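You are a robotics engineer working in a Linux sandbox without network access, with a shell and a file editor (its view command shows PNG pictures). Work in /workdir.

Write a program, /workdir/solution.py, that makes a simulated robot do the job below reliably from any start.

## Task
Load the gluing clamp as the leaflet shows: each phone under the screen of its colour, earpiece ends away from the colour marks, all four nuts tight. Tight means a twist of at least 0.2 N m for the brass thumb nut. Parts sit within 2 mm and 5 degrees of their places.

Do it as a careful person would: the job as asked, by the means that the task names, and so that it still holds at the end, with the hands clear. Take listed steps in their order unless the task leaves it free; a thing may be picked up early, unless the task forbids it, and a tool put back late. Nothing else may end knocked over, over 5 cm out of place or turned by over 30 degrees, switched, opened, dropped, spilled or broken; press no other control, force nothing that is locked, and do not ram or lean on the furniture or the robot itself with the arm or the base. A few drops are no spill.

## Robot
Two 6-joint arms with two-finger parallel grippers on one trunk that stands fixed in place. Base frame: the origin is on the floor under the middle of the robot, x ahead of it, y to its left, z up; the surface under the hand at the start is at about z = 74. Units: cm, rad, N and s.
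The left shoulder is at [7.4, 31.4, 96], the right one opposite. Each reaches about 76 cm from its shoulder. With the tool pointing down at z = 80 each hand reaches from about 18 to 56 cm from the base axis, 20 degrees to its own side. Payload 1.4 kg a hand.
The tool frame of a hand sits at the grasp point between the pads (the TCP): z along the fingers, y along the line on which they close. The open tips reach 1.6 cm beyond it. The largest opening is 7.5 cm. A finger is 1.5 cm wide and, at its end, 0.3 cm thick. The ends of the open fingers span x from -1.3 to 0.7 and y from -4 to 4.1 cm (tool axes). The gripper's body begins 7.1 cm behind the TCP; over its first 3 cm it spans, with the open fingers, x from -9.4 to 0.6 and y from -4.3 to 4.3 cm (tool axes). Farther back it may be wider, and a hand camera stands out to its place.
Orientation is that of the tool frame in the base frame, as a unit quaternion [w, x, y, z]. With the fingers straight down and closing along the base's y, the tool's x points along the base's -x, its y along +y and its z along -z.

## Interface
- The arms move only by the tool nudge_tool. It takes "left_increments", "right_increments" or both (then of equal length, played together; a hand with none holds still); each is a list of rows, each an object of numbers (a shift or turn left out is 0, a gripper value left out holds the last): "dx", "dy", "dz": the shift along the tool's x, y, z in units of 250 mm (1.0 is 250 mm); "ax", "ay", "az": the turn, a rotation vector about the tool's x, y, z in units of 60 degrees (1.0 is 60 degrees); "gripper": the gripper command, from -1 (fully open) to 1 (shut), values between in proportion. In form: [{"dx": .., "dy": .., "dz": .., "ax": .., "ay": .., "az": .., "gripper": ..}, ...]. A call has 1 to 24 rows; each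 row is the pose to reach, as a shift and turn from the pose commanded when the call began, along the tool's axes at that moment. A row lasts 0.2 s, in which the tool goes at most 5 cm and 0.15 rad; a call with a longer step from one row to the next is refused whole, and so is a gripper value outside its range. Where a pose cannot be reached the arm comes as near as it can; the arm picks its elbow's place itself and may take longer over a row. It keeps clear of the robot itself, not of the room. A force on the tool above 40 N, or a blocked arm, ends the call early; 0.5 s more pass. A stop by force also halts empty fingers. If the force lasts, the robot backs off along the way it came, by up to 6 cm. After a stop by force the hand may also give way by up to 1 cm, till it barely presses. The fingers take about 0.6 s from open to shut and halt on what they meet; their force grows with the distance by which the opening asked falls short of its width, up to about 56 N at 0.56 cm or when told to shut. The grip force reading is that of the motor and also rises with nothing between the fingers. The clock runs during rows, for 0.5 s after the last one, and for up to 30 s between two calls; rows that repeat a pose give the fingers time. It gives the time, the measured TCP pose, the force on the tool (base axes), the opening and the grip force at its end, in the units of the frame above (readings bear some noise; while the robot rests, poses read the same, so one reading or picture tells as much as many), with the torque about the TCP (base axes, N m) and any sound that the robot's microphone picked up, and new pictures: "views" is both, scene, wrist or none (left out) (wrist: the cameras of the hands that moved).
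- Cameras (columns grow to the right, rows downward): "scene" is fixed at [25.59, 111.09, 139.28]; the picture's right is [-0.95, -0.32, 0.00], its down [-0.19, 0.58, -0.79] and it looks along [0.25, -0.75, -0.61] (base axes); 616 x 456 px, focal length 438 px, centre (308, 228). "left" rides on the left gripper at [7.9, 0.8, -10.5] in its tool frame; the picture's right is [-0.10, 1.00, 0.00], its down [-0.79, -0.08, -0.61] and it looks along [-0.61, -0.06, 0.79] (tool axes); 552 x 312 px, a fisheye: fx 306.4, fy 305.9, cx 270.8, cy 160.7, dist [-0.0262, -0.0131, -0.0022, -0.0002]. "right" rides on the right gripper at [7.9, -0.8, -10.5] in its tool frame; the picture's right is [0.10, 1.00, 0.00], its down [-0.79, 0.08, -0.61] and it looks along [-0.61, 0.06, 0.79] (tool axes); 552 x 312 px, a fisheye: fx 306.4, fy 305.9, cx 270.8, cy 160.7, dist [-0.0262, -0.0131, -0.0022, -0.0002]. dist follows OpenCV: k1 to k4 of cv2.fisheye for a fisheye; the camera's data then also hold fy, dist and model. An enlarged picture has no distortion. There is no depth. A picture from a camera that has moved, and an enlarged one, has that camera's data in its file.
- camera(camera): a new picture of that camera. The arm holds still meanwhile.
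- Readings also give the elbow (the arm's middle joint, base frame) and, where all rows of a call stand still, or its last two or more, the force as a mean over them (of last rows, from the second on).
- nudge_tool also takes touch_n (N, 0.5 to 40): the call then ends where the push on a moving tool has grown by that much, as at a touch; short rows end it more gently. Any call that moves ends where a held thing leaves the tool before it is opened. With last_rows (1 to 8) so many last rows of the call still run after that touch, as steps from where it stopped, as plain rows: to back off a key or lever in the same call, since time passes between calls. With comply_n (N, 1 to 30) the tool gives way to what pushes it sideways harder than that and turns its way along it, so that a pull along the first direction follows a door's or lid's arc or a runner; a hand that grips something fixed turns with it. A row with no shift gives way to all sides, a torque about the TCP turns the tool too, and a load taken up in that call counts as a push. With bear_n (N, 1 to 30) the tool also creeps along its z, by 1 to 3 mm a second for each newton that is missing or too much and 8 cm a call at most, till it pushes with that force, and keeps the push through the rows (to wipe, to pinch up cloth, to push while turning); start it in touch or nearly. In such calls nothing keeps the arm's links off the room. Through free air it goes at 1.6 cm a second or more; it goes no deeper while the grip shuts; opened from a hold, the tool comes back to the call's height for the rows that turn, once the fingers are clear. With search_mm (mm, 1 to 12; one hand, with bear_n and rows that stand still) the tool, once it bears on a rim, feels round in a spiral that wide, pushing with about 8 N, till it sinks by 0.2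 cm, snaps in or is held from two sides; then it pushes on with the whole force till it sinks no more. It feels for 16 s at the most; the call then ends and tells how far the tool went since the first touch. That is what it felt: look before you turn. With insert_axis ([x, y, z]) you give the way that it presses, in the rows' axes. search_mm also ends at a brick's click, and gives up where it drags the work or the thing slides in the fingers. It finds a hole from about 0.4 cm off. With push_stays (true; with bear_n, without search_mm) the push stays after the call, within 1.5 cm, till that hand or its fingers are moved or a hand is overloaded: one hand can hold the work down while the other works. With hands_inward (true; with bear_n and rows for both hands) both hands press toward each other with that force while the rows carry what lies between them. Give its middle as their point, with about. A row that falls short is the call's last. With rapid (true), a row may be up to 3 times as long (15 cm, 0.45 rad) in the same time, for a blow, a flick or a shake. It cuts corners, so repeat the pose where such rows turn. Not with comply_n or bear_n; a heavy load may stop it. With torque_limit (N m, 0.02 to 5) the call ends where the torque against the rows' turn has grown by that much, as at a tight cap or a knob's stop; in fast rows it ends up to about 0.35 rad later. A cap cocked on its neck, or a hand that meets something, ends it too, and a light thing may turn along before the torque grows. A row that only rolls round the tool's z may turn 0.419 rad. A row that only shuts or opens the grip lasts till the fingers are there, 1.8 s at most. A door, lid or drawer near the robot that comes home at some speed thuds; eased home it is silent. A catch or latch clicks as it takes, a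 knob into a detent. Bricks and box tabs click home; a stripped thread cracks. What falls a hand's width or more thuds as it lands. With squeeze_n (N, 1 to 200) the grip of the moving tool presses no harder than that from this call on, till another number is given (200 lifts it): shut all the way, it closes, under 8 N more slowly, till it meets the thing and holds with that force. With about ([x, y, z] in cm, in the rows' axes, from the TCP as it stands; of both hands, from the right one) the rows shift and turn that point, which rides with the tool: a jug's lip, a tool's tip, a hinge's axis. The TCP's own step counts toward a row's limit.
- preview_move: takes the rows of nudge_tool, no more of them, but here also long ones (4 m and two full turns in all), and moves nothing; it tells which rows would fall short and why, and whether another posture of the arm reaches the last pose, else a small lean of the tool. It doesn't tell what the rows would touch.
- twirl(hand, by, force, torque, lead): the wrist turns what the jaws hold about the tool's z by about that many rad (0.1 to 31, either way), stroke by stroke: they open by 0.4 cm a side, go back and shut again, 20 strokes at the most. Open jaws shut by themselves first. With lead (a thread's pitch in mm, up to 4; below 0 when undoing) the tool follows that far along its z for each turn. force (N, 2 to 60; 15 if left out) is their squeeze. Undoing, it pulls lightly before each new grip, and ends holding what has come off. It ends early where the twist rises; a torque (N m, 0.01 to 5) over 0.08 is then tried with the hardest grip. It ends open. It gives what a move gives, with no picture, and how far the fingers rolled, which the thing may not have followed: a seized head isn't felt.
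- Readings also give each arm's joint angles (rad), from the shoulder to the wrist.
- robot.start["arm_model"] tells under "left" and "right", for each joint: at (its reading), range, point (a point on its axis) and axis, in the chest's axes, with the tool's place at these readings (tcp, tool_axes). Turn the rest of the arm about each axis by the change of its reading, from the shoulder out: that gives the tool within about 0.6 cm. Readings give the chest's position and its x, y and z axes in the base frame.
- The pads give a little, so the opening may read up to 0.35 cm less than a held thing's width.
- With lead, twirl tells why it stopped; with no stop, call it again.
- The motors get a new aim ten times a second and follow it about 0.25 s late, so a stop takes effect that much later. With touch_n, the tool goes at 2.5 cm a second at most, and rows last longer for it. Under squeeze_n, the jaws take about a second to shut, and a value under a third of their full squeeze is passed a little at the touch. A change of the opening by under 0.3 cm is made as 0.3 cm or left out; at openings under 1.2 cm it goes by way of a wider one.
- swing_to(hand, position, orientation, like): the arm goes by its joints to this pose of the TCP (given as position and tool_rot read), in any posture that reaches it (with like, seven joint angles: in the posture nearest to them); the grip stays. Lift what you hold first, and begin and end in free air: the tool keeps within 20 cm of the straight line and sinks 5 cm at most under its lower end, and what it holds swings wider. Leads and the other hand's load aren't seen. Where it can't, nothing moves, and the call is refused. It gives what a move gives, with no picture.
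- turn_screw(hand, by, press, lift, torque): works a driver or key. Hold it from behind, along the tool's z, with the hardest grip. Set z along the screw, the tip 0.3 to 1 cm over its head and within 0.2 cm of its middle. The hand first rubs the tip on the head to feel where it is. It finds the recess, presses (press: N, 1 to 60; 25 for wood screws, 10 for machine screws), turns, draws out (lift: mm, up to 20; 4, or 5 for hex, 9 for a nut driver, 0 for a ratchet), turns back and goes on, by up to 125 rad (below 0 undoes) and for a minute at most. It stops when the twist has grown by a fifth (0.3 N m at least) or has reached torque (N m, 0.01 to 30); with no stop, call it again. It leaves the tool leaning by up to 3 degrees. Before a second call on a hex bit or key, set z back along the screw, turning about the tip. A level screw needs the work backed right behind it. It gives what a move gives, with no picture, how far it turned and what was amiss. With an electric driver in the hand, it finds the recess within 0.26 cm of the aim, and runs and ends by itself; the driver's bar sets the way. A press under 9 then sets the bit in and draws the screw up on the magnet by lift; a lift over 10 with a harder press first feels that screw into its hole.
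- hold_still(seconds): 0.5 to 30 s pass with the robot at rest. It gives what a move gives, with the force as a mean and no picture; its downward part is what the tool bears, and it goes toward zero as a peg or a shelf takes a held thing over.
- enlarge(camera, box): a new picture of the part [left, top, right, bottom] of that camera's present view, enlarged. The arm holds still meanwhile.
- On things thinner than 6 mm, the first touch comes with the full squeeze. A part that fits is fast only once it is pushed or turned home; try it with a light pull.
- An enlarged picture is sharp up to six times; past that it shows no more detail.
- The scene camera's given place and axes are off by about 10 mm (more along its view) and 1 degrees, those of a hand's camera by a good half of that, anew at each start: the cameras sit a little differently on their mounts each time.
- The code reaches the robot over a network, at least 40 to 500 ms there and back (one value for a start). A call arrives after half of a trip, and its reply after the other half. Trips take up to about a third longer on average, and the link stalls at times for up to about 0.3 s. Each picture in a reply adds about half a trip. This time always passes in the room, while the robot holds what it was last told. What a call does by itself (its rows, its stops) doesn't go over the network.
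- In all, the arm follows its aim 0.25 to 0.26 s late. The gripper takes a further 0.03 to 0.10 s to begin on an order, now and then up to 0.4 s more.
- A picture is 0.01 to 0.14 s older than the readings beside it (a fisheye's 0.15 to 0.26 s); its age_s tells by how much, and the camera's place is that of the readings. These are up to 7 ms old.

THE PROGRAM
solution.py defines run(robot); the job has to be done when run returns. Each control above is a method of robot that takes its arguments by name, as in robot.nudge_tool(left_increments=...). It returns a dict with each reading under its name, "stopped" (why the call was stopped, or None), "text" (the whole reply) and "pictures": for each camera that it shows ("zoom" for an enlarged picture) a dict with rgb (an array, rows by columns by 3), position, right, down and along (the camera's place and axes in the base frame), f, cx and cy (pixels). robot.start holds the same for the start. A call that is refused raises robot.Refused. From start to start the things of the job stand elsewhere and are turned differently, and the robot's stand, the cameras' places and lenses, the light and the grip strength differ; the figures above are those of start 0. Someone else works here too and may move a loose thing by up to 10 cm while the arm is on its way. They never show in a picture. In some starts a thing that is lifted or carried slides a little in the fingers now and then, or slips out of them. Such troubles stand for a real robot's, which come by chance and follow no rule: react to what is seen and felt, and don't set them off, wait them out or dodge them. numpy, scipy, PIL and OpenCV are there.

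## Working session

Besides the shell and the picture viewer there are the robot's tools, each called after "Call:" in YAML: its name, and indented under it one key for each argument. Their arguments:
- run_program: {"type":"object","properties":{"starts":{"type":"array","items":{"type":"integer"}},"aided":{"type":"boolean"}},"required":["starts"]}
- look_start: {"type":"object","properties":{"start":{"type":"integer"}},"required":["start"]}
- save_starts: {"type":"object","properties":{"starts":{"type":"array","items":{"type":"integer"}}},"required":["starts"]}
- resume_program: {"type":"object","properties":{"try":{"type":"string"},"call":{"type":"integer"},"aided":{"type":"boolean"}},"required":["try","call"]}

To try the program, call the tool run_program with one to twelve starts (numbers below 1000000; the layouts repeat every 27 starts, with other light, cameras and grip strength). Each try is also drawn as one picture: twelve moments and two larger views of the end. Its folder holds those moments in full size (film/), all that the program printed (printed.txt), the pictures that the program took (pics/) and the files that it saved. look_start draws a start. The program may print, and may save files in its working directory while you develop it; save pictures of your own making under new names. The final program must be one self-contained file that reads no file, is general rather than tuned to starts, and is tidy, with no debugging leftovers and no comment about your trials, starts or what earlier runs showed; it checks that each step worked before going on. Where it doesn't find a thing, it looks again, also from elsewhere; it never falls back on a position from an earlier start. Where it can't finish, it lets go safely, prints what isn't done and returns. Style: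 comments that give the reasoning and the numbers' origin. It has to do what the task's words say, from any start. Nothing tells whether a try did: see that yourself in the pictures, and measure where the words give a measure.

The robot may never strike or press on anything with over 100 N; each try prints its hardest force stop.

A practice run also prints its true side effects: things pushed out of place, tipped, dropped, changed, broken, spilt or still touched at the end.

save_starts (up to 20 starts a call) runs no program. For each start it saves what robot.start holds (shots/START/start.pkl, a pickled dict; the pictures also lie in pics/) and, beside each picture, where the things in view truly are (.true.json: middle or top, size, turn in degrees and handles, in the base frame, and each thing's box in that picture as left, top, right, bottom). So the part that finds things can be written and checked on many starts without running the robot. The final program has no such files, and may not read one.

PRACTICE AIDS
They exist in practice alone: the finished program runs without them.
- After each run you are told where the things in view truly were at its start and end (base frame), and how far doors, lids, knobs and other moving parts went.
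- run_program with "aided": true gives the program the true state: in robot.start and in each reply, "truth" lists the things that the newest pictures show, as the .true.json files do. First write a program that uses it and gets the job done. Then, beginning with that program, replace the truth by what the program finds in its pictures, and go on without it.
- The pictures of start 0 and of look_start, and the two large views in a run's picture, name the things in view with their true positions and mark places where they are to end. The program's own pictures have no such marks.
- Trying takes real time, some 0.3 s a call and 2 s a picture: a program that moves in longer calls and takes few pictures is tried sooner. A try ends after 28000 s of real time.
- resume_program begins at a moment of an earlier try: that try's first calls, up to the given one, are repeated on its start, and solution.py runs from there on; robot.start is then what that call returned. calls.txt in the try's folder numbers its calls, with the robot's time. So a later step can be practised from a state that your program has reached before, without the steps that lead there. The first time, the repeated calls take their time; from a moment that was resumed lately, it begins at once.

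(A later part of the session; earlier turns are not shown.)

```bash
cd /workdir && cat src/70_hands.py
```

```text
# ---------------------------------------------------------------- moving the parts

SQUEEZE = {'phone': 20, 'screen': 12, 'pad': 6, 'platen': 20, 'bar': 50, 'nut': 20}
CLOSE_UP = (115, 0, 427, 312)  # the square of the fisheye's picture round the fingers
TILTS = np.array([0, 8, 16, 23, 29, 34, 39]) * DEG  # beyond these the camera sees a flat part almost edge on
STEEP_TILTS = np.r_[TILTS, 43 * DEG, 47 * DEG]  # at 53 degrees it would be as low as the fingertips


def cost_of(way):
    return way[0]


def pinch(depth, along, yaw, tilt):
    """The tool's pose in a part's frame, with the tips that far under its top face and ahead of its middle."""
    return shift(z=-depth) @ turn(z=yaw) @ shift(along) @ tool_axes(0, tilt) @ shift(*-TIP)


def nut_pinch(depth, yaw, tilt):
    """The pads reach 1.3 cm ahead of the tips when upright, and less the more they tilt.

    Tilted back, as for a nut that has tipped over, the hand swings about the middle of the nut's rim.
    """
    ahead = max(tilt, 0)
    return flat(0, 0, -0.45, yaw) @ turn(y=ahead - tilt) @ pinch(depth - 0.45, -0.55 + 0.6 * ahead, 0, ahead)


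@lru_cache
def pinches(shape):
    """Ways to hold a part across its width, each with a cost, cheapest first."""
    if shape is NUT:
        ways = [(tilt ** 2, nut_pinch(1.1, yaw, tilt))
                for tilt in np.r_[STEEP_TILTS, np.arange(-60, 0, 10) * DEG] for yaw in np.arange(0, 360, 15) * DEG]
    elif shape is BAR:
        # Tilted, and held toward its far end, a bar shows the hole in that end between the fingers.
        ways = [(((tilt - 0.28) / 0.15) ** 2 + ((along - 3) / 2) ** 2, pinch(0.9, along, yaw, tilt))
                for tilt in TILTS[2:5] for along in range(1, 5) for yaw in (0, np.pi)]
    else:
        # A hold a little short of the middle lets the camera see both ends.
        ways = [((tilt / 0.5) ** 2 + ((along + 1.3 - tilt) / 2.4) ** 2, pinch(shape.thick, along, yaw, tilt))
                for tilt in TILTS for along in np.arange(-4.3, 4.3, 0.5) for yaw in (0, np.pi)]
    return sorted(ways, key=cost_of)


@lru_cache
def shoves(shape):
    """Ways to push a part over the mat: the fingertips' way, and the part's pose after each cm, in its frame.

    The part slides along the force, and turns by the force's moment over the square of its friction's
    mean lever. Within 0.4 rad of a side's normal the fingers do not slip.
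    """
    (a, b), ways = shape.half, []
    spots = [((a, 1), (1, 0)), ((a, 0), (1, 0)), ((a - 1.2, b), (0, 1)), ((a - 3, b), (0, 1)), ((0, b), (0, 1))]
    for point, normal in {(tuple(np.multiply(p, s)), tuple(np.multiply(n, s))) for p, n in spots for s in CORNERS}:
        point, normal = np.r_[point, 0], np.r_[normal, 0]
        for aside in (-0.4, 0, 0.4):
            force = -rot((0, 0, aside)) @ normal
            spin = np.cross(point, force) / (0.65 * norm(shape.half)) ** 2
            step = flat(*np.r_[force, spin[2]] / norm(force + np.cross(spin, point)))
            poses = [np.linalg.matrix_power(step, n) for n in (0, *range(11))]
            ways.append(([point + 1.3 * normal] + [apply(T, point + 0.25 * normal) for T in poses[1:]], poses))
    return ways


def slips(shape, held, tipped):
    """Poses in the tool frame that a held part may have slid to, or also sunk or tipped to."""
    up = unit(held[:3, 2] * (1, 0, 1))
    along = np.cross((0, 1, 0), up)
    centred = pose(held[:3, 3] * (1, 0, 1), rot(np.cross(held[:3, 2], up)) @ held[:3, :3])
    pivot, most = (apply(centred, (0, 0, -0.45)), 0.5) if shape is NUT else (TIP, 0.25)
    changes = [(0, 0), (0.4, 0), (-0.4, 0)] + [(0, share * most) for share in (-1, -0.7, -0.35, 0.35, 0.7, 1)]
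    return [shift(*pivot) @ turn(y=tip) @ shift(*u * along + w * up - pivot) @ centred
            for u in (-1.2, -0.6, -0.25, 0, 0.25, 0.6, 1.2) for w, tip in (changes if tipped else changes[:1])]


def rolled(T, angle):
    """A bar's holes take the studs' tips even when it is rolled, which gains 0.45 cm of reach a degree."""
    return T @ shift(z=-0.75) @ turn(x=angle) @ shift(z=0.75)


def span(shape):
    """The usual opening to go round a part: there is little room for the wide ones beside the studs."""
    return 2 * shape.half[1] + {NUT: 2.4, BAR: 1.6}.get(shape, 0.9)


def aside(shape, miss):
    """The level part of a miss in the bed's axes. A bar's place along its length is seen much less well."""
    return norm(miss[:2] * (1, 0.4 if shape is BAR else 1))


class Hands(Bench):
    """Picks parts up and lays them down."""

    def __init__(self, robot):
        super().__init__(robot)
        self.load = None  # the arm, the thing in its hand and where that lay
        self.attempt, self.failed = None, []  # the tool's pose in the step at hand, and in those that went wrong

    def pose_cost(self, arm, T, opening, obstacles):
        """How awkward a tool pose is; infinite where it is out of reach or runs into something."""
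        slack = arm.slack(arm.solve(lifted(T, 1)))
        room = min(obstacles.room(T, opening), arm.headroom(T, opening)) if slack > 0 else -1
        if room < -0.15:
            return np.inf
        # Poses like those that failed are shunned, so that the same failure is not met for ever.
        shunned = sum(np.exp(-norm(gap(T, other) / np.repeat((1.5, 0.25), 3)) ** 2) for other in self.failed)
        return 3 * ramp(room, 0.7, -0.15) ** 2 + 1.5 * ramp(slack, 0.3, 0) ** 2 + 2 * shunned

    def endings(self, arm, shape, goal, hold):
        """Poses that serve as well as the goal, each with a cost."""
        if shape is NUT:
            # Let go on the mat with a lean of up to 0.5 rad, a nut falls upright; the hand then tilts less.
            hand, on_mat = hold @ turn(y=np.pi), goal[2, 3] < self.level + 5
            tilt = np.arcsin(hand[2, 0])
            lean = np.clip(tilt, -0.55, TILTS[-1] if on_mat else np.pi) - tilt
            upright = flat(*goal[:3, 3], arm.bearing(goal[:3, 3]))
            return [(abs(by) / 2 + abs(lean), upright @ turn(z=by) @ turn(y=-lean) @ turn(z=-heading(hand)))
                    for by in (0, -0.7, 0.7, -1.4, 1.4) if on_mat or not lean]
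        rolls = np.arange(-10, 11) * DEG if shape is BAR else [0]
        return [((roll / 0.06) ** 2, rolled(goal @ turn(z=yaw), roll))
                for yaw in np.arange(0, 2 * np.pi, shape.period) for roll in sorted(rolls, key=abs)]

    def best_hold(self, arm, thing, start, goal):
        """The cheapest (cost, hold, end pose) to take a thing from a pose, or from anywhere, to another; or None."""
        shape, obstacles, best = thing.shape, self.obstacles(thing), (np.inf,)
        for cost, hold in pinches(shape):
            if cost > best[0]:
                break
            if start is not None:
                ground = apply(start, shape.solids[0].vertices)[:, 2].min() - 0.5 * (shape is NUT)
                if apply(start @ hold, fingertips(span(shape)))[:, 2].min() < max(ground, self.level - 0.1) - 0.3:
                    continue
                cost += self.pose_cost(arm, start @ hold, span(shape), obstacles)
                if shape is NUT:
                    # The hand should follow a tipped nut only half way, and close along its level diameter.
                    cost += (np.pi - slope(start @ hold)) ** 2 + ((start @ hold)[2, 1] / 0.3) ** 2
            for extra, T in self.endings(arm, shape, goal, hold):
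                if cost + extra < best[0]:
                    total = cost + extra + self.pose_cost(arm, T @ hold, span(shape), obstacles)
                    best = min(best, (total, hold, T), key=cost_of)
        return best if best[0] < np.inf else None

    def opening_for(self, thing, T):
        """The opening with the least risk that a finger comes down on the part's edge, or on a neighbour."""
        width, obstacles = 2 * thing.shape.half[1], self.obstacles(thing)
        return min(np.arange(min(span(thing.shape) + 0.6, 7.5), width + 0.75, -0.3).round(1),
                   key=lambda opening: np.exp((width - opening) / 0.6) + np.exp(-obstacles.room(T, opening) / 0.3))

    def approach(self, arm, thing, hold):
        """Looks at a thing from over the hold. False where it lies too differently for the plan."""
        planned, back, self.attempt = thing.T, min(1, thing.shape.half[0] / 6), thing.T @ hold
        opening = self.opening_for(thing, self.attempt)
        self.travel(arm, arm.within_reach(lifted(planned @ hold @ shift(back, 0, -1.5), 3)), opening=opening)
        picture, room = arm.look(), min(self.obstacles(thing).room(self.attempt, opening), 0.7)
        if not self.spot(picture, thing, 13):
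            self.attempt = None
            self.lose(thing)
            raise Trouble(f'the {thing.shape.name} was not where it had been seen')
        if thing.misses:
            # A finger may have met a neighbour that lies nearer than it seemed from afar.
            self.spot_round(picture, thing)
            note('room', room, self.obstacles(thing).room(thing.T @ hold, opening), opening)  # dev
            if self.obstacles(thing).room(thing.T @ hold, opening) < room - 0.25:
                return False
        d = gap(planned, thing.T)
        return norm(d[:3]) < 1.2 and norm(d[3:]) < (0.25 if thing.shape is NUT else 0.12)

    def stacked(self, thing):
        """Whether a thing lies on a wider one, which fingertips that reach past it would pinch instead."""
        return thing.shape.kind in ('screen', 'pad') and self.bed.covers(thing.T[:3, 3])

    def unsettle(self, thing):
        """Doubts the part under a thing, so that it is laid bare and checked again."""
        under = [t for t in self.things if t.seat is not None and t.covers(thing.T[:3, 3])]
        if under:
            note('UNSETTLE', thing.shape.name)  # dev
            max(under, key=lambda t: t.T[2, 3]).seat = None

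    def offset(self, arm, thing, hold):
        """Looks at the thing between the open fingers, and tells how far these are from the hold."""
        before = thing.T
        if not self.spot(arm.look(CLOSE_UP), thing, 1.5) or norm(gap(before, thing.T)[3:]) > 0.25:
            raise Trouble(f'the {thing.shape.name} does not lie between the fingers as planned')
        return (arm.T @ inv(hold) - thing.T)[:3, 3]

    def down_to_part(self, arm, thing, hold):
        """Lowers the open fingers round a flat part; returns their height over the hold."""
        back = inv(hold)
        arm.line_up(back, thing.T, thing.shape.thick + 1.0, 0.4)
        self.offset(arm, thing, hold)
        arm.line_up(back, thing.T, thing.shape.thick + 1.0, 0.12)
        # Beside a stand or a stack, nothing stops the tips at the right depth, and they overshoot by 0.3 cm.
        aloft = apply(thing.T @ hold, TIP)[2] > self.level + 0.65
        arm.lower((arm.T @ back - thing.T)[2, 3] - 0.2 * aloft - 0.15 * self.stacked(thing))
        return self.offset(arm, thing, hold)[2]

    def down_to_nut(self, arm, nut, hold):
        """The same, but straight down: near the arm's base the shoulder's arc would take a finger through a nut."""
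        drift = np.zeros(3)
        for _ in range(3):
            arm.go(arm.within_reach(lifted(nut.T @ hold, 2.4)), speed=1.5)
            self.offset(arm, nut, hold)
            arm.go(shift(*-drift) @ nut.T @ hold, speed=0.7)
            miss = self.offset(arm, nut, hold)
            note('  down to nut', miss)  # dev
            if norm(miss[:2]) < 0.5:
                return miss[2]
            # The same move misses in the same way.
            drift[:2] += 0.7 * miss[:2]
        raise Trouble('the fingers do not get round a nut')

    def pick(self, arm, thing, hold):
        shape, self.attempt = thing.shape, thing.T @ hold
        hold = lifted(hold, 0.4 * shape.thick * self.stacked(thing))
        thing.misses += 1
        height = (self.down_to_nut if shape is NUT else self.down_to_part)(arm, thing, hold)
        for _ in range(3):
            # More than the 10 N that friction may feign means that a finger stands on something.
            if height > 0.3 * shape.thick and arm.reply[arm.side + '_ft_force'][2] < 10:
                arm.lower_further(height)
                height = self.offset(arm, thing, hold)[2]
        note('before grip', slope(hold) / DEG, gap(thing.T @ hold, arm.T))  # dev
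        # Beside a part that leans sideways the lower finger lands early, and the push must stay as it closes in.
        lean, low = abs((thing.T @ hold)[2, 1]), arm.T
        leaning = lean > 0.1 and shape is not NUT
        if height > 0.65 * shape.thick + lean * leaning:
            raise Trouble(f'the fingers did not get down beside the {shape.name}')
        if not leaning:
            arm.ease()
        # Near full stretch the elbow may slip by a degree as the push ends, and lift the tips over the part.
        if (arm.T - low)[2, 3] + min(height, 0) > 0.2:
            arm.lower((arm.T - low)[2, 3])
        arm.grip(0, SQUEEZE[shape.kind])
        note('gripped', arm.opening, arm.reply[arm.side + '_grip_force'], gap(thing.T @ hold, arm.T))  # dev
        # In the grip a pad is 0.2 cm narrower than at rest, and than the narrowest screen.
        if shape is PAD and self.stacked(thing) and arm.opening > 2 * shape.half[1] - 0.08:
            self.unsettle(thing)
            raise Trouble('the fingers met the screen under a pad')
        if not self.holds(arm, shape):
            raise Trouble(f'the fingers missed the {shape.name}')
        self.load, thing.held, thing.misses = (arm, thing, thing.T), inv(arm.T) @ thing.T, 0
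        thing.held[1, 3] = 0
        self.withdraw(arm, 2.5)
        self.spot_held(arm, arm.look(CLOSE_UP), thing, 0.3)

    @staticmethod
    def holds(arm, shape):
        """The opening reads up to 0.35 cm less than a held thing's width, and foam gives more."""
        return -(0.9 if shape is PAD else 0.45) < arm.opening - 2 * shape.half[1] < 0.2

    def spot_held(self, arm, picture, thing, reach=0.1, needed=True):
        """Refreshes the pose in the hand: a part may slide along the fingers or tip between them."""
        if not self.holds(arm, thing.shape):
            raise Trouble(f'the {thing.shape.name} has left the fingers')
        shape = make_pad(arm.opening + 0.03) if thing.shape is PAD else thing.shape
        thing.T, trust = arm.T @ thing.held, (0.3, 0.3, 0.05, 0.03)
        seen = picture.sight(shape, thing.T, reach, trust)

        def score(sighting):
            # What is held lies midway between the fingers.
            return sighting.share - 0.5 * max(0, abs(apply(inv(arm.T), sighting.T[:3, 3])[1]) - 0.25)
        # A bar's long edges fit wherever it has slid to.
        if score(seen) < 0.75 or shape is BAR:
            tries = [picture.sight(shape, arm.T @ T, 0.3, trust) for T in slips(shape, thing.held, score(seen) < 0.75)]
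            # A pose that hides the edges which do not fit is no better for that.
            other = max((s for s in tries if s.count > 0.9 * seen.count), key=score, default=seen)
            seen = other if score(other) > score(seen) + 0.05 else seen
        note('  held', seen.share, seen.colour, seen.count, gap(thing.T, seen.T), np.sqrt(np.diag(seen.spread))[:3])  # dev
        shown(picture, thing.shape, seen)  # dev
        if seen.share > 0.5:
            thing.T, thing.held = seen.T, inv(arm.T) @ seen.T
        elif needed:
            raise Trouble(f'the {shape.name} is not made out in the fingers')

    def carry(self, arm, thing, goal):
        """As low as clears everything, and by a lane before the bed, so that a slip does no harm."""
        held = thing.held
        start, obstacles = arm.T @ held, self.obstacles(thing)
        (_, a, _), (_, b, _) = (apply(inv(self.bed.T), T[:3, 3]) for T in (start, goal))
        lane = []
        if thing.shape not in (BAR, NUT) and abs(b) < 16 < abs(a):
            lane = [apply(self.bed.T, (u, v, 0))[:2] for u, v in ((-14, np.sign(a) * 21), (-14, b / 2), (-5, 0.7 * b))]
        here, there, top = start[:2, 3], goal[:2, 3], max(start[2, 3], goal[2, 3] + 2.3)
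        routes = [[(*p, z) for p in (here, *lane, there)] for z in top + np.arange(0, 8, 1.5)]
        if thing.shape is NUT and top > start[2, 3] + 4:
            # From high up a nut could bounce off the table, so it rises only just before the bed.
            foot, low = apply(self.bed.T, (-13, b, 0))[:2], start[2, 3] + 0.5
            routes.insert(0, [(*here, low), (*foot, low), (*foot, top), (*there, top)])
        for first, *rest in routes:
            stops = [pose(first, start[:3, :3]), *(pose(p, goal[:3, :3]) for p in rest), lifted(goal, 2.3)]
            stops = [arm.within_reach(T @ inv(held)) for T in stops]
            way = [arm.true(q) for q in arm.rows_through(stops, 1.5)]
            if all(thing.shape.solids[0].clearance(apply(inv(T @ held), obstacles.points)).min() > 0.9
                   and obstacles.room(T, round(arm.opening, 1)) > 0.1 for T in way):
                break
        note('carry at', first[2], rest[-1][2])  # dev
        try:
            arm.go(*stops)
        finally:
            thing.T = arm.T @ held

    def release(self, arm, thing):
        arm.grip(span(thing.shape))
        self.load = None

    @staticmethod
    def withdraw(arm, height=4):
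        arm.go(arm.within_reach(lifted(arm.T, height)), speed=1.5)

    def set_down(self, arm, thing, goal):
        """Lays the held thing down where a few millimetres do not matter."""
        self.carry(arm, thing, goal)
        self.spot_held(arm, arm.look(CLOSE_UP), thing, needed=False)
        arm.line_up(thing.held, goal, 1.0, 0.2)
        arm.lower((arm.T @ thing.held - goal)[2, 3] + 0.15)
        arm.relax()
        thing.T = arm.T @ thing.held
        self.release(arm, thing)
        self.spot(arm.look(CLOSE_UP), thing, 1.5)
        note('set down', gap(goal, thing.T) * [1, 1, 1, 57, 57, 57])  # dev
        self.withdraw(arm)

    def miss(self, arm, thing, end):
        """How far the held thing is from a pose in the bed's frame; both are measured in one picture."""
        picture = arm.look(CLOSE_UP)
        self.spot_held(arm, picture, thing)
        if not (self.spot_bed(picture) or self.spot_bed(arm.look())):
            raise Trouble('the bed is not made out')
        miss = gap(end, inv(self.bed.T) @ thing.T)
        note('miss', miss * [1, 1, 1, 57, 57, 57])  # dev
        return miss

    def hover(self, arm, thing, end, miss):
        """Lines the held thing up over its place; returns its height over it."""
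        for _ in range(3):
            if not arm.line_up(thing.held, self.bed.T @ end, 1.0, 0.05):
                break
            miss = self.miss(arm, thing, end)
        return miss[2]

    def lay(self, arm, thing, end):
        """Lands a flat part, anew till it is within the play of its nest."""
        if thing.shape is PAD:
            # Foam creeps 0.05 cm away from the arm as it is let go.
            end = shift(-0.05) @ end
        miss = self.miss(arm, thing, end)
        if thing.shape.kind == 'screen':
            # Tips that stand out under a screen meet the phone's rim first; it drops the rest.
            end = lifted(end, max(0, -apply(inv(thing.held), TIP)[2] - thing.shape.thick))
        for attempt in range(7):
            arm.lower(self.hover(arm, thing, end, miss))
            miss = self.miss(arm, thing, end)
            if miss[2] > 0.1 and norm(miss[:2]) < 0.2:
                arm.lower_further(0.4)
                miss = self.miss(arm, thing, end)
            low = arm.T
            arm.ease()
            note('eased', gap(low, arm.T)[:3])  # dev
            if (miss[2] < 0.3 and norm(miss[:2]) < 0.08 + 0.012 * attempt and abs(miss[5]) < 0.02
                    and norm((arm.T - low)[:2, 3]) < 0.15):
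                return
        raise Trouble(f'the {thing.shape.name} does not land in its place')

    def work_down(self, arm, thing, end, height, depth):
        """Lowers a bar or a nut to that depth under the studs' tips, with a wiggle wherever it hangs."""
        idle = 0
        while idle < 2:
            before, step = arm.T, min(max(height, 0) + 0.9, height + depth)
            arm.lower(step)
            if (before - arm.T)[2, 3] < step - 0.3 or idle:
                arm.wiggle(0.9 + 0.7 * idle if thing.shape is BAR else 0.6 + 0.3 * idle)
            miss = self.miss(arm, thing, end)
            # One end of a bar may hang while the other goes down; 0.02 rad of its slope is noise.
            last, height = height, miss[2] + (thing.shape is BAR) * STUD_V * max(0, abs(miss[3]) - 0.02)
            if aside(thing.shape, miss) > 0.9:
                break
            if height < 0.3 - depth:
                return height
            idle = idle + 1 if height > min(last, 0) - 0.3 else 0
        self.withdraw(arm, 1 - miss[2])

    def thread(self, arm, thing, end, seat):
        """Brings a bar or a nut from the studs' tips at `end` down to its seat."""
        depth = (end - seat)[2, 3]
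        # The distance from the camera is the least sure, so the studs are felt for to either side of it.
        # A bar's far hole looks 0.2 cm nearer than it is, and a tilted hand that bears on a stud slides ahead.
        steps = np.array([0, 1, -1, 0, 2, -2, 1, -1])
        for offset in 0.25 * steps - 0.2 if thing.shape is BAR else -0.3 * steps[:6] - 0.05:
            ahead = unit((inv(self.bed.T) @ arm.T)[:3, 0] * (-1, -1, 0))
            aim = shift(*offset * ahead) @ end
            miss = self.miss(arm, thing, aim)
            if np.pi - slope(thing.held) > STEEP_TILTS[-1] + 2 * DEG:
                raise Trouble(f'the {thing.shape.name} has tipped in the fingers')
            height = self.hover(arm, thing, aim, miss)
            height = self.work_down(arm, thing, end, height, min(depth, 1.7))
            if height is not None and thing.shape is BAR:
                height = self.work_down(arm, thing, end, height, depth - 0.15)
            if height is not None:
                return arm.relax()
        raise Trouble(f'the {thing.shape.name} does not go onto its studs')

    def put(self, arm, thing, end, seat):
        """Lands the held thing at `end`, from where it goes to its seat; both are in the bed's frame."""
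        self.carry(arm, thing, self.bed.T @ end)
        self.attempt = self.bed.T @ end @ inv(thing.held)
        if thing.shape is BAR:
            # From here the bed may prove a centimetre farther off than planned, which asks for more of a roll.
            self.miss(arm, thing, end)
            ends = [rolled(end, by * DEG) for by in sorted(range(-4, 5), key=abs)]
            end = max((T for T in ends if slope(T) < 11.5 * DEG),
                      key=lambda T: min(arm.slack(arm.solve(lifted(self.bed.T @ T @ inv(thing.held), 1))), 0))
            note('rolled', slope(end) / DEG)  # dev
        if thing.shape in (BAR, NUT):
            self.thread(arm, thing, end, seat)
        else:
            self.lay(arm, thing, end)
        self.release(arm, thing)
        thing.T = self.bed.T @ like(thing.shape, seat, end)
        self.check(arm.look(CLOSE_UP), thing, seat)
        self.withdraw(arm)

    def check(self, picture, thing, seat):
        """Enters a thing as in place or not, as the picture shows it."""
        shape, thing.seat = thing.shape, None
        seen = self.spot(picture, thing, 1.5)
        # The bed was last measured from nearby, which serves for a nut.
        if not (seen and (self.spot_bed(picture) or shape is NUT)):
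            return False
        place = like(shape, inv(self.bed.T) @ thing.T, seat)
        lean, ease, middle = slope(place), min(thing.doubts, 4), seat
        if shape in (BAR, NUT):
            # The studs hold it in place, if only it is down on them.
            side, height, angle, most_lean = (0.5, 0.55, 0.03, 0.06) if shape is BAR else (0.5, 0.35, 0.15, 0.15)
        else:
            # Of the 0.2 cm allowed, 0.05 go to the error of this measure. A second try need not be as good.
            side, height, angle, most_lean = 0.11 + 0.01 * ease, 0.13, 0.035, 0.02 if thing.leans < 2 else 0.035
            if shape not in (PAD, PLATEN):
                # A nest or a phone's lips leave 0.05 cm of play, and a part that rides on them leans by 0.018 rad.
                # The edges of these thin parts look 0.05 cm farther off than they are.
                side, most_lean, middle = 0.12 + 0.02 * ease, 0.012, shift(0.05) @ seat
            # Seen at a slant, height and distance trade off; a thing that lies flat settles that.
            guess = self.bed.T @ flat(*place[:2, 3], seat[2, 3], heading(place))
            level = picture.sight(shape, guess, 0.3, LEVEL, self.over(thing))
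            note('  free', seen.share, level.share, gap(seat, place) * [1, 1, 1, 57, 57, 57])  # dev
            if level.share > seen.share - 0.06:
                place = inv(self.bed.T) @ level.T
        miss = gap(middle, place)
        note('CHECK', shape.name, gap(seat, place) * [1, 1, 1, 57, 57, 57])  # dev
        if aside(shape, miss) < side and abs(miss[2]) < height and abs(miss[5]) < angle and lean < most_lean:
            thing.seat = like(shape, seat, place) if shape in (BAR, NUT) else place
        thing.doubts, thing.leans = thing.doubts + (thing.seat is None), thing.leans + (lean > most_lean)
        if shape in (PAD, PLATEN) and lean > most_lean and thing.leans == 2:
            self.unsettle(thing)
            raise Trouble(f'the {shape.name} does not lie flat')
        return thing.seat is not None

    def topple(self, nut):
        """Tips a nut that stands on its rim over onto its hub: the shut fingertips push near the top of its face."""
        arm, obstacles = self.nearer(nut.T[:3, 3]), self.obstacles(nut)

        def way(yaw, tilt):
            axes, face = tool_axes(arm.bearing(nut.T[:3, 3]) + yaw, tilt), unit(nut.T[:3, 2] * (1, 1, 0))
            return [pose(nut.T[:3, 3] + 0.6 * UP + ahead * face) @ axes @ shift(*-TIP) for ahead in (2.8, -1.3)]
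        cost, *angles = min((max(self.pose_cost(arm, T, 0, obstacles) for T in way(yaw, tilt)) + abs(yaw) + tilt,
                             yaw, tilt) for yaw in (0, -0.7, 0.7, -1.4, 1.4) for tilt in TILTS)
        if cost == np.inf:
            raise Trouble('the hand finds no room to tip a nut over')
        self.attempt = way(*angles)[0]
        self.travel(arm, arm.within_reach(lifted(self.attempt, 4)), opening=7.5)
        self.spot(arm.look(), nut, 1.5)
        note('TOPPLE', nut.T[:3, 3], nut.T[:3, 2], cost, *angles)  # dev
        if slope(nut.T) > 1.2:
            start, end = way(*angles)
            arm.grip(0, SQUEEZE['pad'])
            arm.go(arm.within_reach(lifted(start, 3)), start, end, speed=1.0)
            note('toppled', gap(end, arm.T))  # dev
            self.withdraw(arm)
        self.lose(nut)

    def push(self, arm, thing, way, end):
        """Pushes a thing to `end` with the shut fingertips; the way and the end are in its frame."""
        planned, self.attempt = thing.T, thing.T @ way[0]
        self.travel(arm, arm.within_reach(lifted(planned @ pose(UP, way[0][:3, :3]), 3.5)), opening=7.5)
        # From here the thing's height is known in this posture's own errors.
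        self.spot(arm.look(), thing, 1.5)
        start = flat(*thing.T[:3, 3], heading(thing.T))
        arm.grip(0, SQUEEZE['pad'])
        arm.go(arm.within_reach(lifted(start @ way[0], 3)))
        arm.line_up(inv(way[0]), start, 1.3, 0.2)
        arm.lower((arm.T - start @ way[0])[2, 3] - 0.15)
        note('pressing', arm.reply[arm.side + '_ft_force'], gap(start @ way[0], arm.T))  # dev
        thing.T = start @ end
        rows = [arm.solve(start @ T) for T in way[1:]]
        # A slanted finger would ride up over the part unless it pressed down; the part needs about 1.3 N.
        force = 1.3 * unit((start @ (way[-1] - way[0]))[:3, 3]) - UP
        aims = [aim + arm.strain(q, force) for aim, q in zip(arm.lead(rows)[0], rows)]
        arm.play(np.repeat(aims + aims[-1:], 2, axis=0))
        note('dragged', arm.reply[arm.side + '_ft_force'], gap(start @ way[-1], arm.T))  # dev
        arm.go(start @ way[-2], lifted(start @ way[-2], 3), speed=1.5)
        note('predicted', gap(start, thing.T) * [1, 1, 1, 57, 57, 57])  # dev
```

```bash
cd /workdir && cat src/90_job.py
```

```text
# ---------------------------------------------------------------- the job

def leaflet():
    """The leaflet's steps: for each, the parts with their seats in the bed's frame."""
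    steps, w = [], 0.0
    for shapes in (PHONE, SCREEN, dict.fromkeys(COLOURS, PAD), dict.fromkeys(COLOURS, PLATEN)):
        w += shapes['gold'].thick
        steps.append([(shapes[colour], shift(0, NEST_V[colour], w)) for colour in COLOURS])
    steps.append([(BAR, flat(side * STUD_U, 0, w + BAR.thick, np.pi / 2)) for side in (-1, 1)])
    # A nut drops 0.8 cm over a stud's tip before the threads meet.
    steps.append([(NUT, shift(su * STUD_U, sv * STUD_V, STUD_TOP + NUT.thick - 0.8)) for su, sv in CORNERS[::-1]])
    return steps


STEPS = leaflet()
SEATS = [seat for step in STEPS for seat in step]


class Job(Clamp):
    """Decides what to do next from where the things are, so that a mishap is mended like any other state."""

    drawn = 0.0  # how far the bed has been pulled nearer

    def seated(self, shape, seat):
        return next((t for t in self.things
                     if t.shape is shape and t.seat is not None and norm((t.seat - seat)[:2, 3]) < 1), None)

    def next_step(self):
        """The number of the first step that is not done, and its free seats."""
        for number, step in enumerate(STEPS):
            free = [(shape, seat) for shape, seat in step if not self.seated(shape, seat)]
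            if free:
                return number, free
        return len(STEPS), []

    def stray(self):
        """The topmost of the things that lie on the bed but not in their place."""
        return max((t for t in self.things if t.seat is None and self.bed.covers(t.T[:3, 3])),
                   key=lambda t: t.T[2, 3], default=None)

    def seat_for(self, thing, seats):
        return min((seat for shape, seat in seats if shape is thing.shape),
                   key=lambda seat: norm((self.bed.T @ seat - thing.T)[:2, 3]))

    def landing(self, shape, seat):
        """Where the hand has to bring a part: bars and nuts to the studs' tips."""
        return self.bed.T @ (lifted(seat, STUD_TOP + shape.thick - seat[2, 3]) if shape in (BAR, NUT) else seat)

    def clear(self, thing, T, margin):
        """Whether the thing would have that much room all round if it lay at T."""
        points = self.obstacles(thing).points
        return not Thing(thing.shape, T).covers(points[points[:, 2] > T[2, 3] - thing.shape.thick + 0.3], margin).any()

    def free_spots(self, thing):
        """Poses, in groups by preference, to lay a thing down for a new hold: on a bare stand or on the mat."""
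        shape = thing.shape
        yaws = np.arange(0, shape.period or 0.1, np.pi / 6)
        if shape not in (BAR, NUT):
            yield [lifted(stand.T, shape.thick) @ turn(z=yaw) for stand in self.stands
                   for yaw in yaws if abs(np.sin(yaw)) < 0.6]
        # Before the bed, beside it, farther out, and last in any gap of the mat.
        for us, vs in (((-13.5,), (0, 9, -9)), ((-14, -8, -3, 1), (20, -20)), ((-14, -8, -3), (25, -25, 31, -31)),
                       (range(-21, 0, 3), range(-36, 37, 3))):
            yield [self.bed.T @ flat(u, v, shape.thick - BED.thick, yaw) for u in us for v in vs for yaw in yaws]

    def relay(self, thing, seat):
        """The cheapest (cost, arm, hold, spot) to a spot from which the left arm can finish, or None."""
        best, goal = (np.inf,), self.landing(thing.shape, seat)
        arms = [arm for arm in self.arms if self.best_hold(arm, thing, thing.T, thing.T)]
        least = self.best_hold(self.left, thing, None, goal) if arms else None
        for group, spots in enumerate(self.free_spots(thing) if least else ()):
            for spot in spots:
                onward = self.clear(thing, spot, 1.5) and self.best_hold(self.left, thing, spot, goal)
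                for arm in arms if onward and onward[0] < best[0] else ():
                    way = self.best_hold(arm, thing, thing.T, spot)
                    if way and way[0] + onward[0] < best[0]:
                        best = way[0] + onward[0], arm, *way[1:]
            if best[0] < least[0] + (4 if group < 3 else 8):
                break
        return best if best[0] < np.inf else None

    def rake(self, thing):
        """The best (arm, way, end) to push a thing toward where it can be pinched with ease, or None."""
        arm, obstacles = self.nearer(thing.T[:3, 3]), self.obstacles(thing)
        start = flat(*thing.T[:3, 3], heading(thing.T))

        def tool(point, tilt, roll):
            point = apply(start, point - (0, 0, thing.shape.thick - 0.2))
            return pose(point) @ tool_axes(arm.bearing(point), tilt) @ turn(z=roll) @ shift(*-TIP)

        def awkwardness(T):
            # Where there is no hold yet, the nearer the wrist of a tilted one comes, the better.
            wrists = [apply(T @ pinch(0, -3, yaw, TILTS[-1]), -arm.chain.hand) for yaw in (0, np.pi)]
            beyond = norm((wrists - arm.chain.base)[:, :2]).min() - 53
            hold = self.best_hold(arm, thing, T, T) if beyond < 1 else None
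            return min(hold[0], 12) if hold else 14 + max(beyond, 0)
        now, best = awkwardness(start), (np.inf, None)
        for points, poses in shoves(thing.shape):
            # Rolled by a quarter turn, the hand can tilt more and reach 5 cm farther.
            _, sideways, _ = (inv(tool(points[0], 0, 0)) @ start)[:3, :3] @ (points[1] - points[0])
            rolled = [(tilt * DEG, np.copysign(np.pi / 2, sideways)) for tilt in (43, 49, 55)]
            for tilt, roll in [(tilt, 0) for tilt in STEEP_TILTS[2:-1]] + rolled:
                way = [tool(point, tilt, roll) for point in points]
                costs = [self.pose_cost(arm, T, 0, obstacles) for T in way]
                if max(costs[:5]) < 1.5:
                    break
            # A push that is no pull toward the arm may go wrong and take the thing out of reach for good.
            risk = 3 * (1 - unit((way[-1] - way[0])[:2, 3]) @ unit((arm.chain.base - way[0][:3, 3])[:2]))
            for n in range(1, len(way)):
                end = start @ poses[n]
                if max(costs[:n + 1]) == np.inf or not self.clear(thing, end, min(0.8, 0.3 * n - 0.9)):
                    break
                if n % 2 and n > 1:
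                    cost = awkwardness(end) + 0.1 * n + 0.2 * max(costs[:n + 1])
                    if cost < now and cost + risk < best[0]:
                        best = cost + risk, (arm, [inv(start) @ T for T in way[:n + 1]], poses[n])
        return best[1]

    def approach(self, arm, thing, hold):
        """A thing that the fingers keep missing for want of room is pushed to where there is more instead."""
        cramped = thing.misses > 1 and self.obstacles(thing).room(thing.T @ hold, span(thing.shape)) < 0.4
        way = cramped and not self.bed.covers(thing.T[:3, 3]) and self.rake(thing)
        if way:
            thing.misses = 1
            self.shove(thing, *way)
        return not way and super().approach(arm, thing, hold)

    def place(self, thing, seat, hold, end):
        note('PLAN', thing.shape.name, thing.T[:3, 3], 'to', seat[:3, 3], 'hold', hold[:3, 3], 180 - slope(hold) / DEG, 'roll', slope(end) / DEG)  # dev
        end = inv(self.bed.T) @ end
        # A close look may show that a thing on the bed is in its place after all.
        if self.approach(self.left, thing, hold) and not (
                self.bed.covers(thing.T[:3, 3]) and self.check(self.left.look(CLOSE_UP), thing, seat)):
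            self.take(self.left, thing, hold)
            self.put(self.left, thing, end, seat)

    def move(self, thing, arm, hold, spot):
        note('RELAY', arm.side, thing.shape.name, thing.T[:3, 3], 'to', spot[:3, 3], heading(spot) / DEG, 'hold', hold[:3, 3], 180 - slope(hold) / DEG)  # dev
        if self.approach(arm, thing, hold):
            self.take(arm, thing, hold)
            self.set_down(arm, thing, spot)

    def shove(self, thing, arm, way, end):
        note('RAKE', arm.side, thing.shape.name, thing.T[:3, 3], heading(thing.T) / DEG, 'by', gap(thing.T, thing.T @ end) * [1, 1, 1, 57, 57, 57], 'from', apply(way[0], TIP), len(way) - 1, 180 - slope(way[0]) / DEG)  # dev
        planned = thing.T
        self.look_at(thing)
        if norm(gap(planned, thing.T) * (1, 1, 0, 0, 0, 6)) < 1.2:
            self.push(arm, thing, way, end)
            self.look_at(thing)
            if norm((thing.T - planned)[:2, 3]) < 0.25 * norm(end[:2, 3]):
                raise Trouble(f'the {thing.shape.name} does not slide')

    def keep_bed(self, known):
        """The bed's pose from the postures in which it is loaded serves better than one from aside, if they agree."""
        self.move_bed(known if norm((self.bed.T - known)[:3, 3]) < 1.2 and slope(known) < 0.06 else self.bed.T)

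    def fell_home(self, seat):
        """Whether a bar that is lost or astray lies in this seat after all, where it may be out of reach."""
        things, known, stray, bar = self.things, self.bed.T, self.stray(), Thing(BAR, self.bed.T @ seat)
        self.things, bar.seat = [t for t in things if t is not stray or t.shape is not BAR] + [bar], seat
        pictures = self.tour(*self.view_of(apply(known, (-1, 0, 2)), 22, self.random.uniform(-20, 20)))
        seen = pictures and self.spot_bed(pictures[0]) and pictures[0].sight(BAR, bar.T, 0.3, LEVEL)
        found = seen and seen.share > 0.65 and seen.colour > 0.3 and norm((seen.T - bar.T)[:2, 3]) < 0.4
        note('FELL HOME', found, seen and (seen.share, seen.colour))  # dev
        self.things = self.things if found else things
        self.keep_bed(known)
        return found

    def bring_bed_near(self, shape, seat):
        """Pulls the bed, within the 5 cm allowed, if the last bar's place asks for a roll of over 8 degrees."""
        way = self.best_hold(self.left, Thing(shape, None), None, self.landing(shape, seat))
        note('far bar', way and way[0], way and slope(way[2]) / DEG)  # dev
        length = 3.8 if not way else 2.2 if slope(way[2]) > 8.5 * DEG else 0
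        if length <= self.drawn:
            return False
        self.draw_bed(length)
        self.drawn = length
        return True

    def next_things(self, free):
        """The things to deal with next, each with its seat, nearest first."""
        wanted = [t for t in self.things if t.seat is None and any(t.shape is shape for shape, _ in free)]
        # What lies loose on the bed is in the way, and goes first.
        stray = self.stray()
        if stray:
            return [(stray, self.seat_for(stray, free if stray in wanted else SEATS))]
        return [(t, next(seat for shape, seat in free if shape is t.shape))
                for t in sorted(wanted, key=lambda t: norm((t.T - self.bed.T)[:2, 3]))]

    def advance(self, free):
        """Brings one thing to its seat, or else nearer to it."""
        shapes, pairs = [shape for shape, _ in free], self.next_things(free)
        if BAR in shapes and (self.stray() or self.missing([BAR])) and any(self.fell_home(seat) for _, seat in free):
            return
        for thing, _ in pairs:
            if thing.shape is NUT and slope(thing.T) > 1.2:
                return self.topple(thing)
        if shapes == [BAR] and not self.stray() and self.bring_bed_near(*free[0]):
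            return
        ways = [(self.best_hold(self.left, t, t.T, self.landing(t.shape, seat)), t, seat)
                for t, seat in pairs if t.shape in shapes]
        # The bar that lies nearer to the bed goes first, to leave room for a pull; what was missed goes last.
        direct = min(((way[0] + 2 * rank * (t.shape is BAR), t, seat, *way[1:])
                      for rank, (way, t, seat) in enumerate(ways) if way),
                     key=lambda way: way[0] + 2 * way[1].misses, default=(np.inf,))
        note('direct cost', direct[0])  # dev
        # An awkward hold is riskier than a second pick.
        for thing, seat in pairs if direct[0] > 2.5 else ():
            way = self.relay(thing, seat)
            if way and way[0] < direct[0] - 1:
                return self.move(thing, *way[1:])
        if direct[0] < np.inf:
            return self.place(*direct[1:])
        if self.missing(shapes):
            self.search(shapes)
            if self.missing(shapes):
                raise Trouble(f'a {shapes[0].kind} is not found')
            return
        for thing, seat in pairs:
            if not thing.followed:
                # From afar it may have been seen wrongly.
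                thing.followed = True
                return self.lose(thing)
            way = not self.bed.covers(thing.T[:3, 3]) and self.rake(thing)
            if way:
                return self.shove(thing, *way)
            thing.followed = False
        raise Trouble(f'no hold is found for the {pairs[0][0].shape.name}')

    def take(self, arm, thing, hold):
        """Picks a thing up; a screen leaves its stand behind as an obstacle."""
        self.pick(arm, thing, hold)
        stand = Thing(STAND, lifted(self.load[2], -thing.shape.thick))
        if (thing.shape.kind == 'screen' and abs(self.load[2][2, 3] - self.level - thing.shape.top) < 0.4
                and not any(stand.overlaps(other) for other in self.stands)):
            self.stands.append(stand)

    def recover(self):
        """Frees the hands: what is still held goes back to where it lay, what has fallen is looked for."""
        if self.load:
            arm, thing, place = self.load
            try:
                if self.holds(arm, thing.shape):
                    self.withdraw(arm, 2)
                    if thing.shape is NUT:
                        place = min(self.endings(arm, NUT, place, inv(thing.held)), key=cost_of, default=(0, place))[1]
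                    self.set_down(arm, thing, place)
            except Trouble as trouble:
                print('While laying it back:', trouble)
        for arm in self.arms:
            with suppress(Trouble):
                if arm.T[2, 3] < self.level + 11:
                    arm.grip(min(arm.opening + 1.2, 7.5))
                    self.withdraw(arm, self.level + 12 - arm.T[2, 3])
        if self.load:
            thing, self.load = self.load[1], None
            self.lose(thing)

    def out_of_place(self, things, yaw):
        """Those of the things that a view of the bed from that many degrees aside does not show in their seats."""
        # A bar leaves so little of a platen's edges in view that its place is good only to 0.3 cm.
        least, play = (0.25, 0.45) if any(t.shape is BAR and t.seat is not None for t in self.things) else (0.4, 0.25)
        known, off = self.bed.T, []
        for picture in self.tour(*self.view_of(apply(known, (-1, 0, 2)), 22, yaw)):
            for thing in things if self.spot_bed(picture) else ():
                seen = picture.sight(thing.shape, thing.T, 0.3, LEVEL, self.over(thing))
                miss = gap(thing.T, seen.T)
                note('INSPECT', thing.shape.name, seen.share, seen.colour, seen.cover, seen.count, miss * [1, 1, 1, 57, 57, 57])  # dev
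                shown(picture, thing.shape, seen)  # dev
                if seen.cover > 0.35 and (seen.share < least or norm(miss[:2]) > play or abs(miss[5]) > 0.05):
                    off.append(thing)
        self.keep_bed(known)
        return off

    def inspect(self):
        """Looks over the stacks' tops. What three views show out of place loses its seat, and gets a close look."""
        off = [thing for thing in self.things if thing.seat is not None and thing.shape not in (BAR, NUT)
               and not any(t.covers(thing.T[:3, 3], 1) and (t.T - thing.T)[2, 3] > 0.1 for t in self.things)]
        for yaw in (0, 25, -20):
            off = off and self.out_of_place(off, yaw)
        for thing in self.things:
            # Bars and nuts have to come off before anything under them.
            if thing in off or off and thing.shape in (BAR, NUT):
                thing.seat = None

    def work(self):
        """Goes on till every part is in its seat and the nuts are tight."""
        furthest, doubt, failures = 0, False, 0
        for _ in range(140):
            number, free = self.next_step()
            ckpt(self, number)  # dev
            if number == STOP: return  # dev
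            if number > furthest:
                furthest, doubt, failures, self.failed = number, True, 0, []
            try:
                self.attempt = None
                if doubt and not self.stray() and not any(thing.turned for thing in self.things):
                    doubt = False
                    self.inspect()
                elif free:
                    self.advance(free)
                else:
                    return self.tighten()
            except Trouble as trouble:
                failures, doubt = failures + 1, True
                note('TROUBLE', trouble)  # dev
                if failures > MOST: raise  # dev
                if failures > 15:
                    raise
                print('Trying again:', trouble)
                self.failed += [self.attempt] * (self.attempt is not None)
                self.recover()
        raise Trouble('the work does not get on')

    def leave(self):
        """Lets go of everything and takes the hands away."""
        with suppress(Trouble):
            self.recover()
        for arm in self.arms:
            with suppress(Trouble):
                self.park(arm)


def run(robot):
    job = Job(robot)
    try:
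        job.survey()
        job.work()
        print('The clamp is loaded and all four nuts are tight.')
    except Trouble as trouble:
        left = [shape.name for shape, seat in SEATS if not job.seated(shape, seat)]
        print(f'Not done: {trouble}. Not in place: {", ".join(left) or "nothing"}; the nuts are not all tight.')
    finally:
        job.leave()
```

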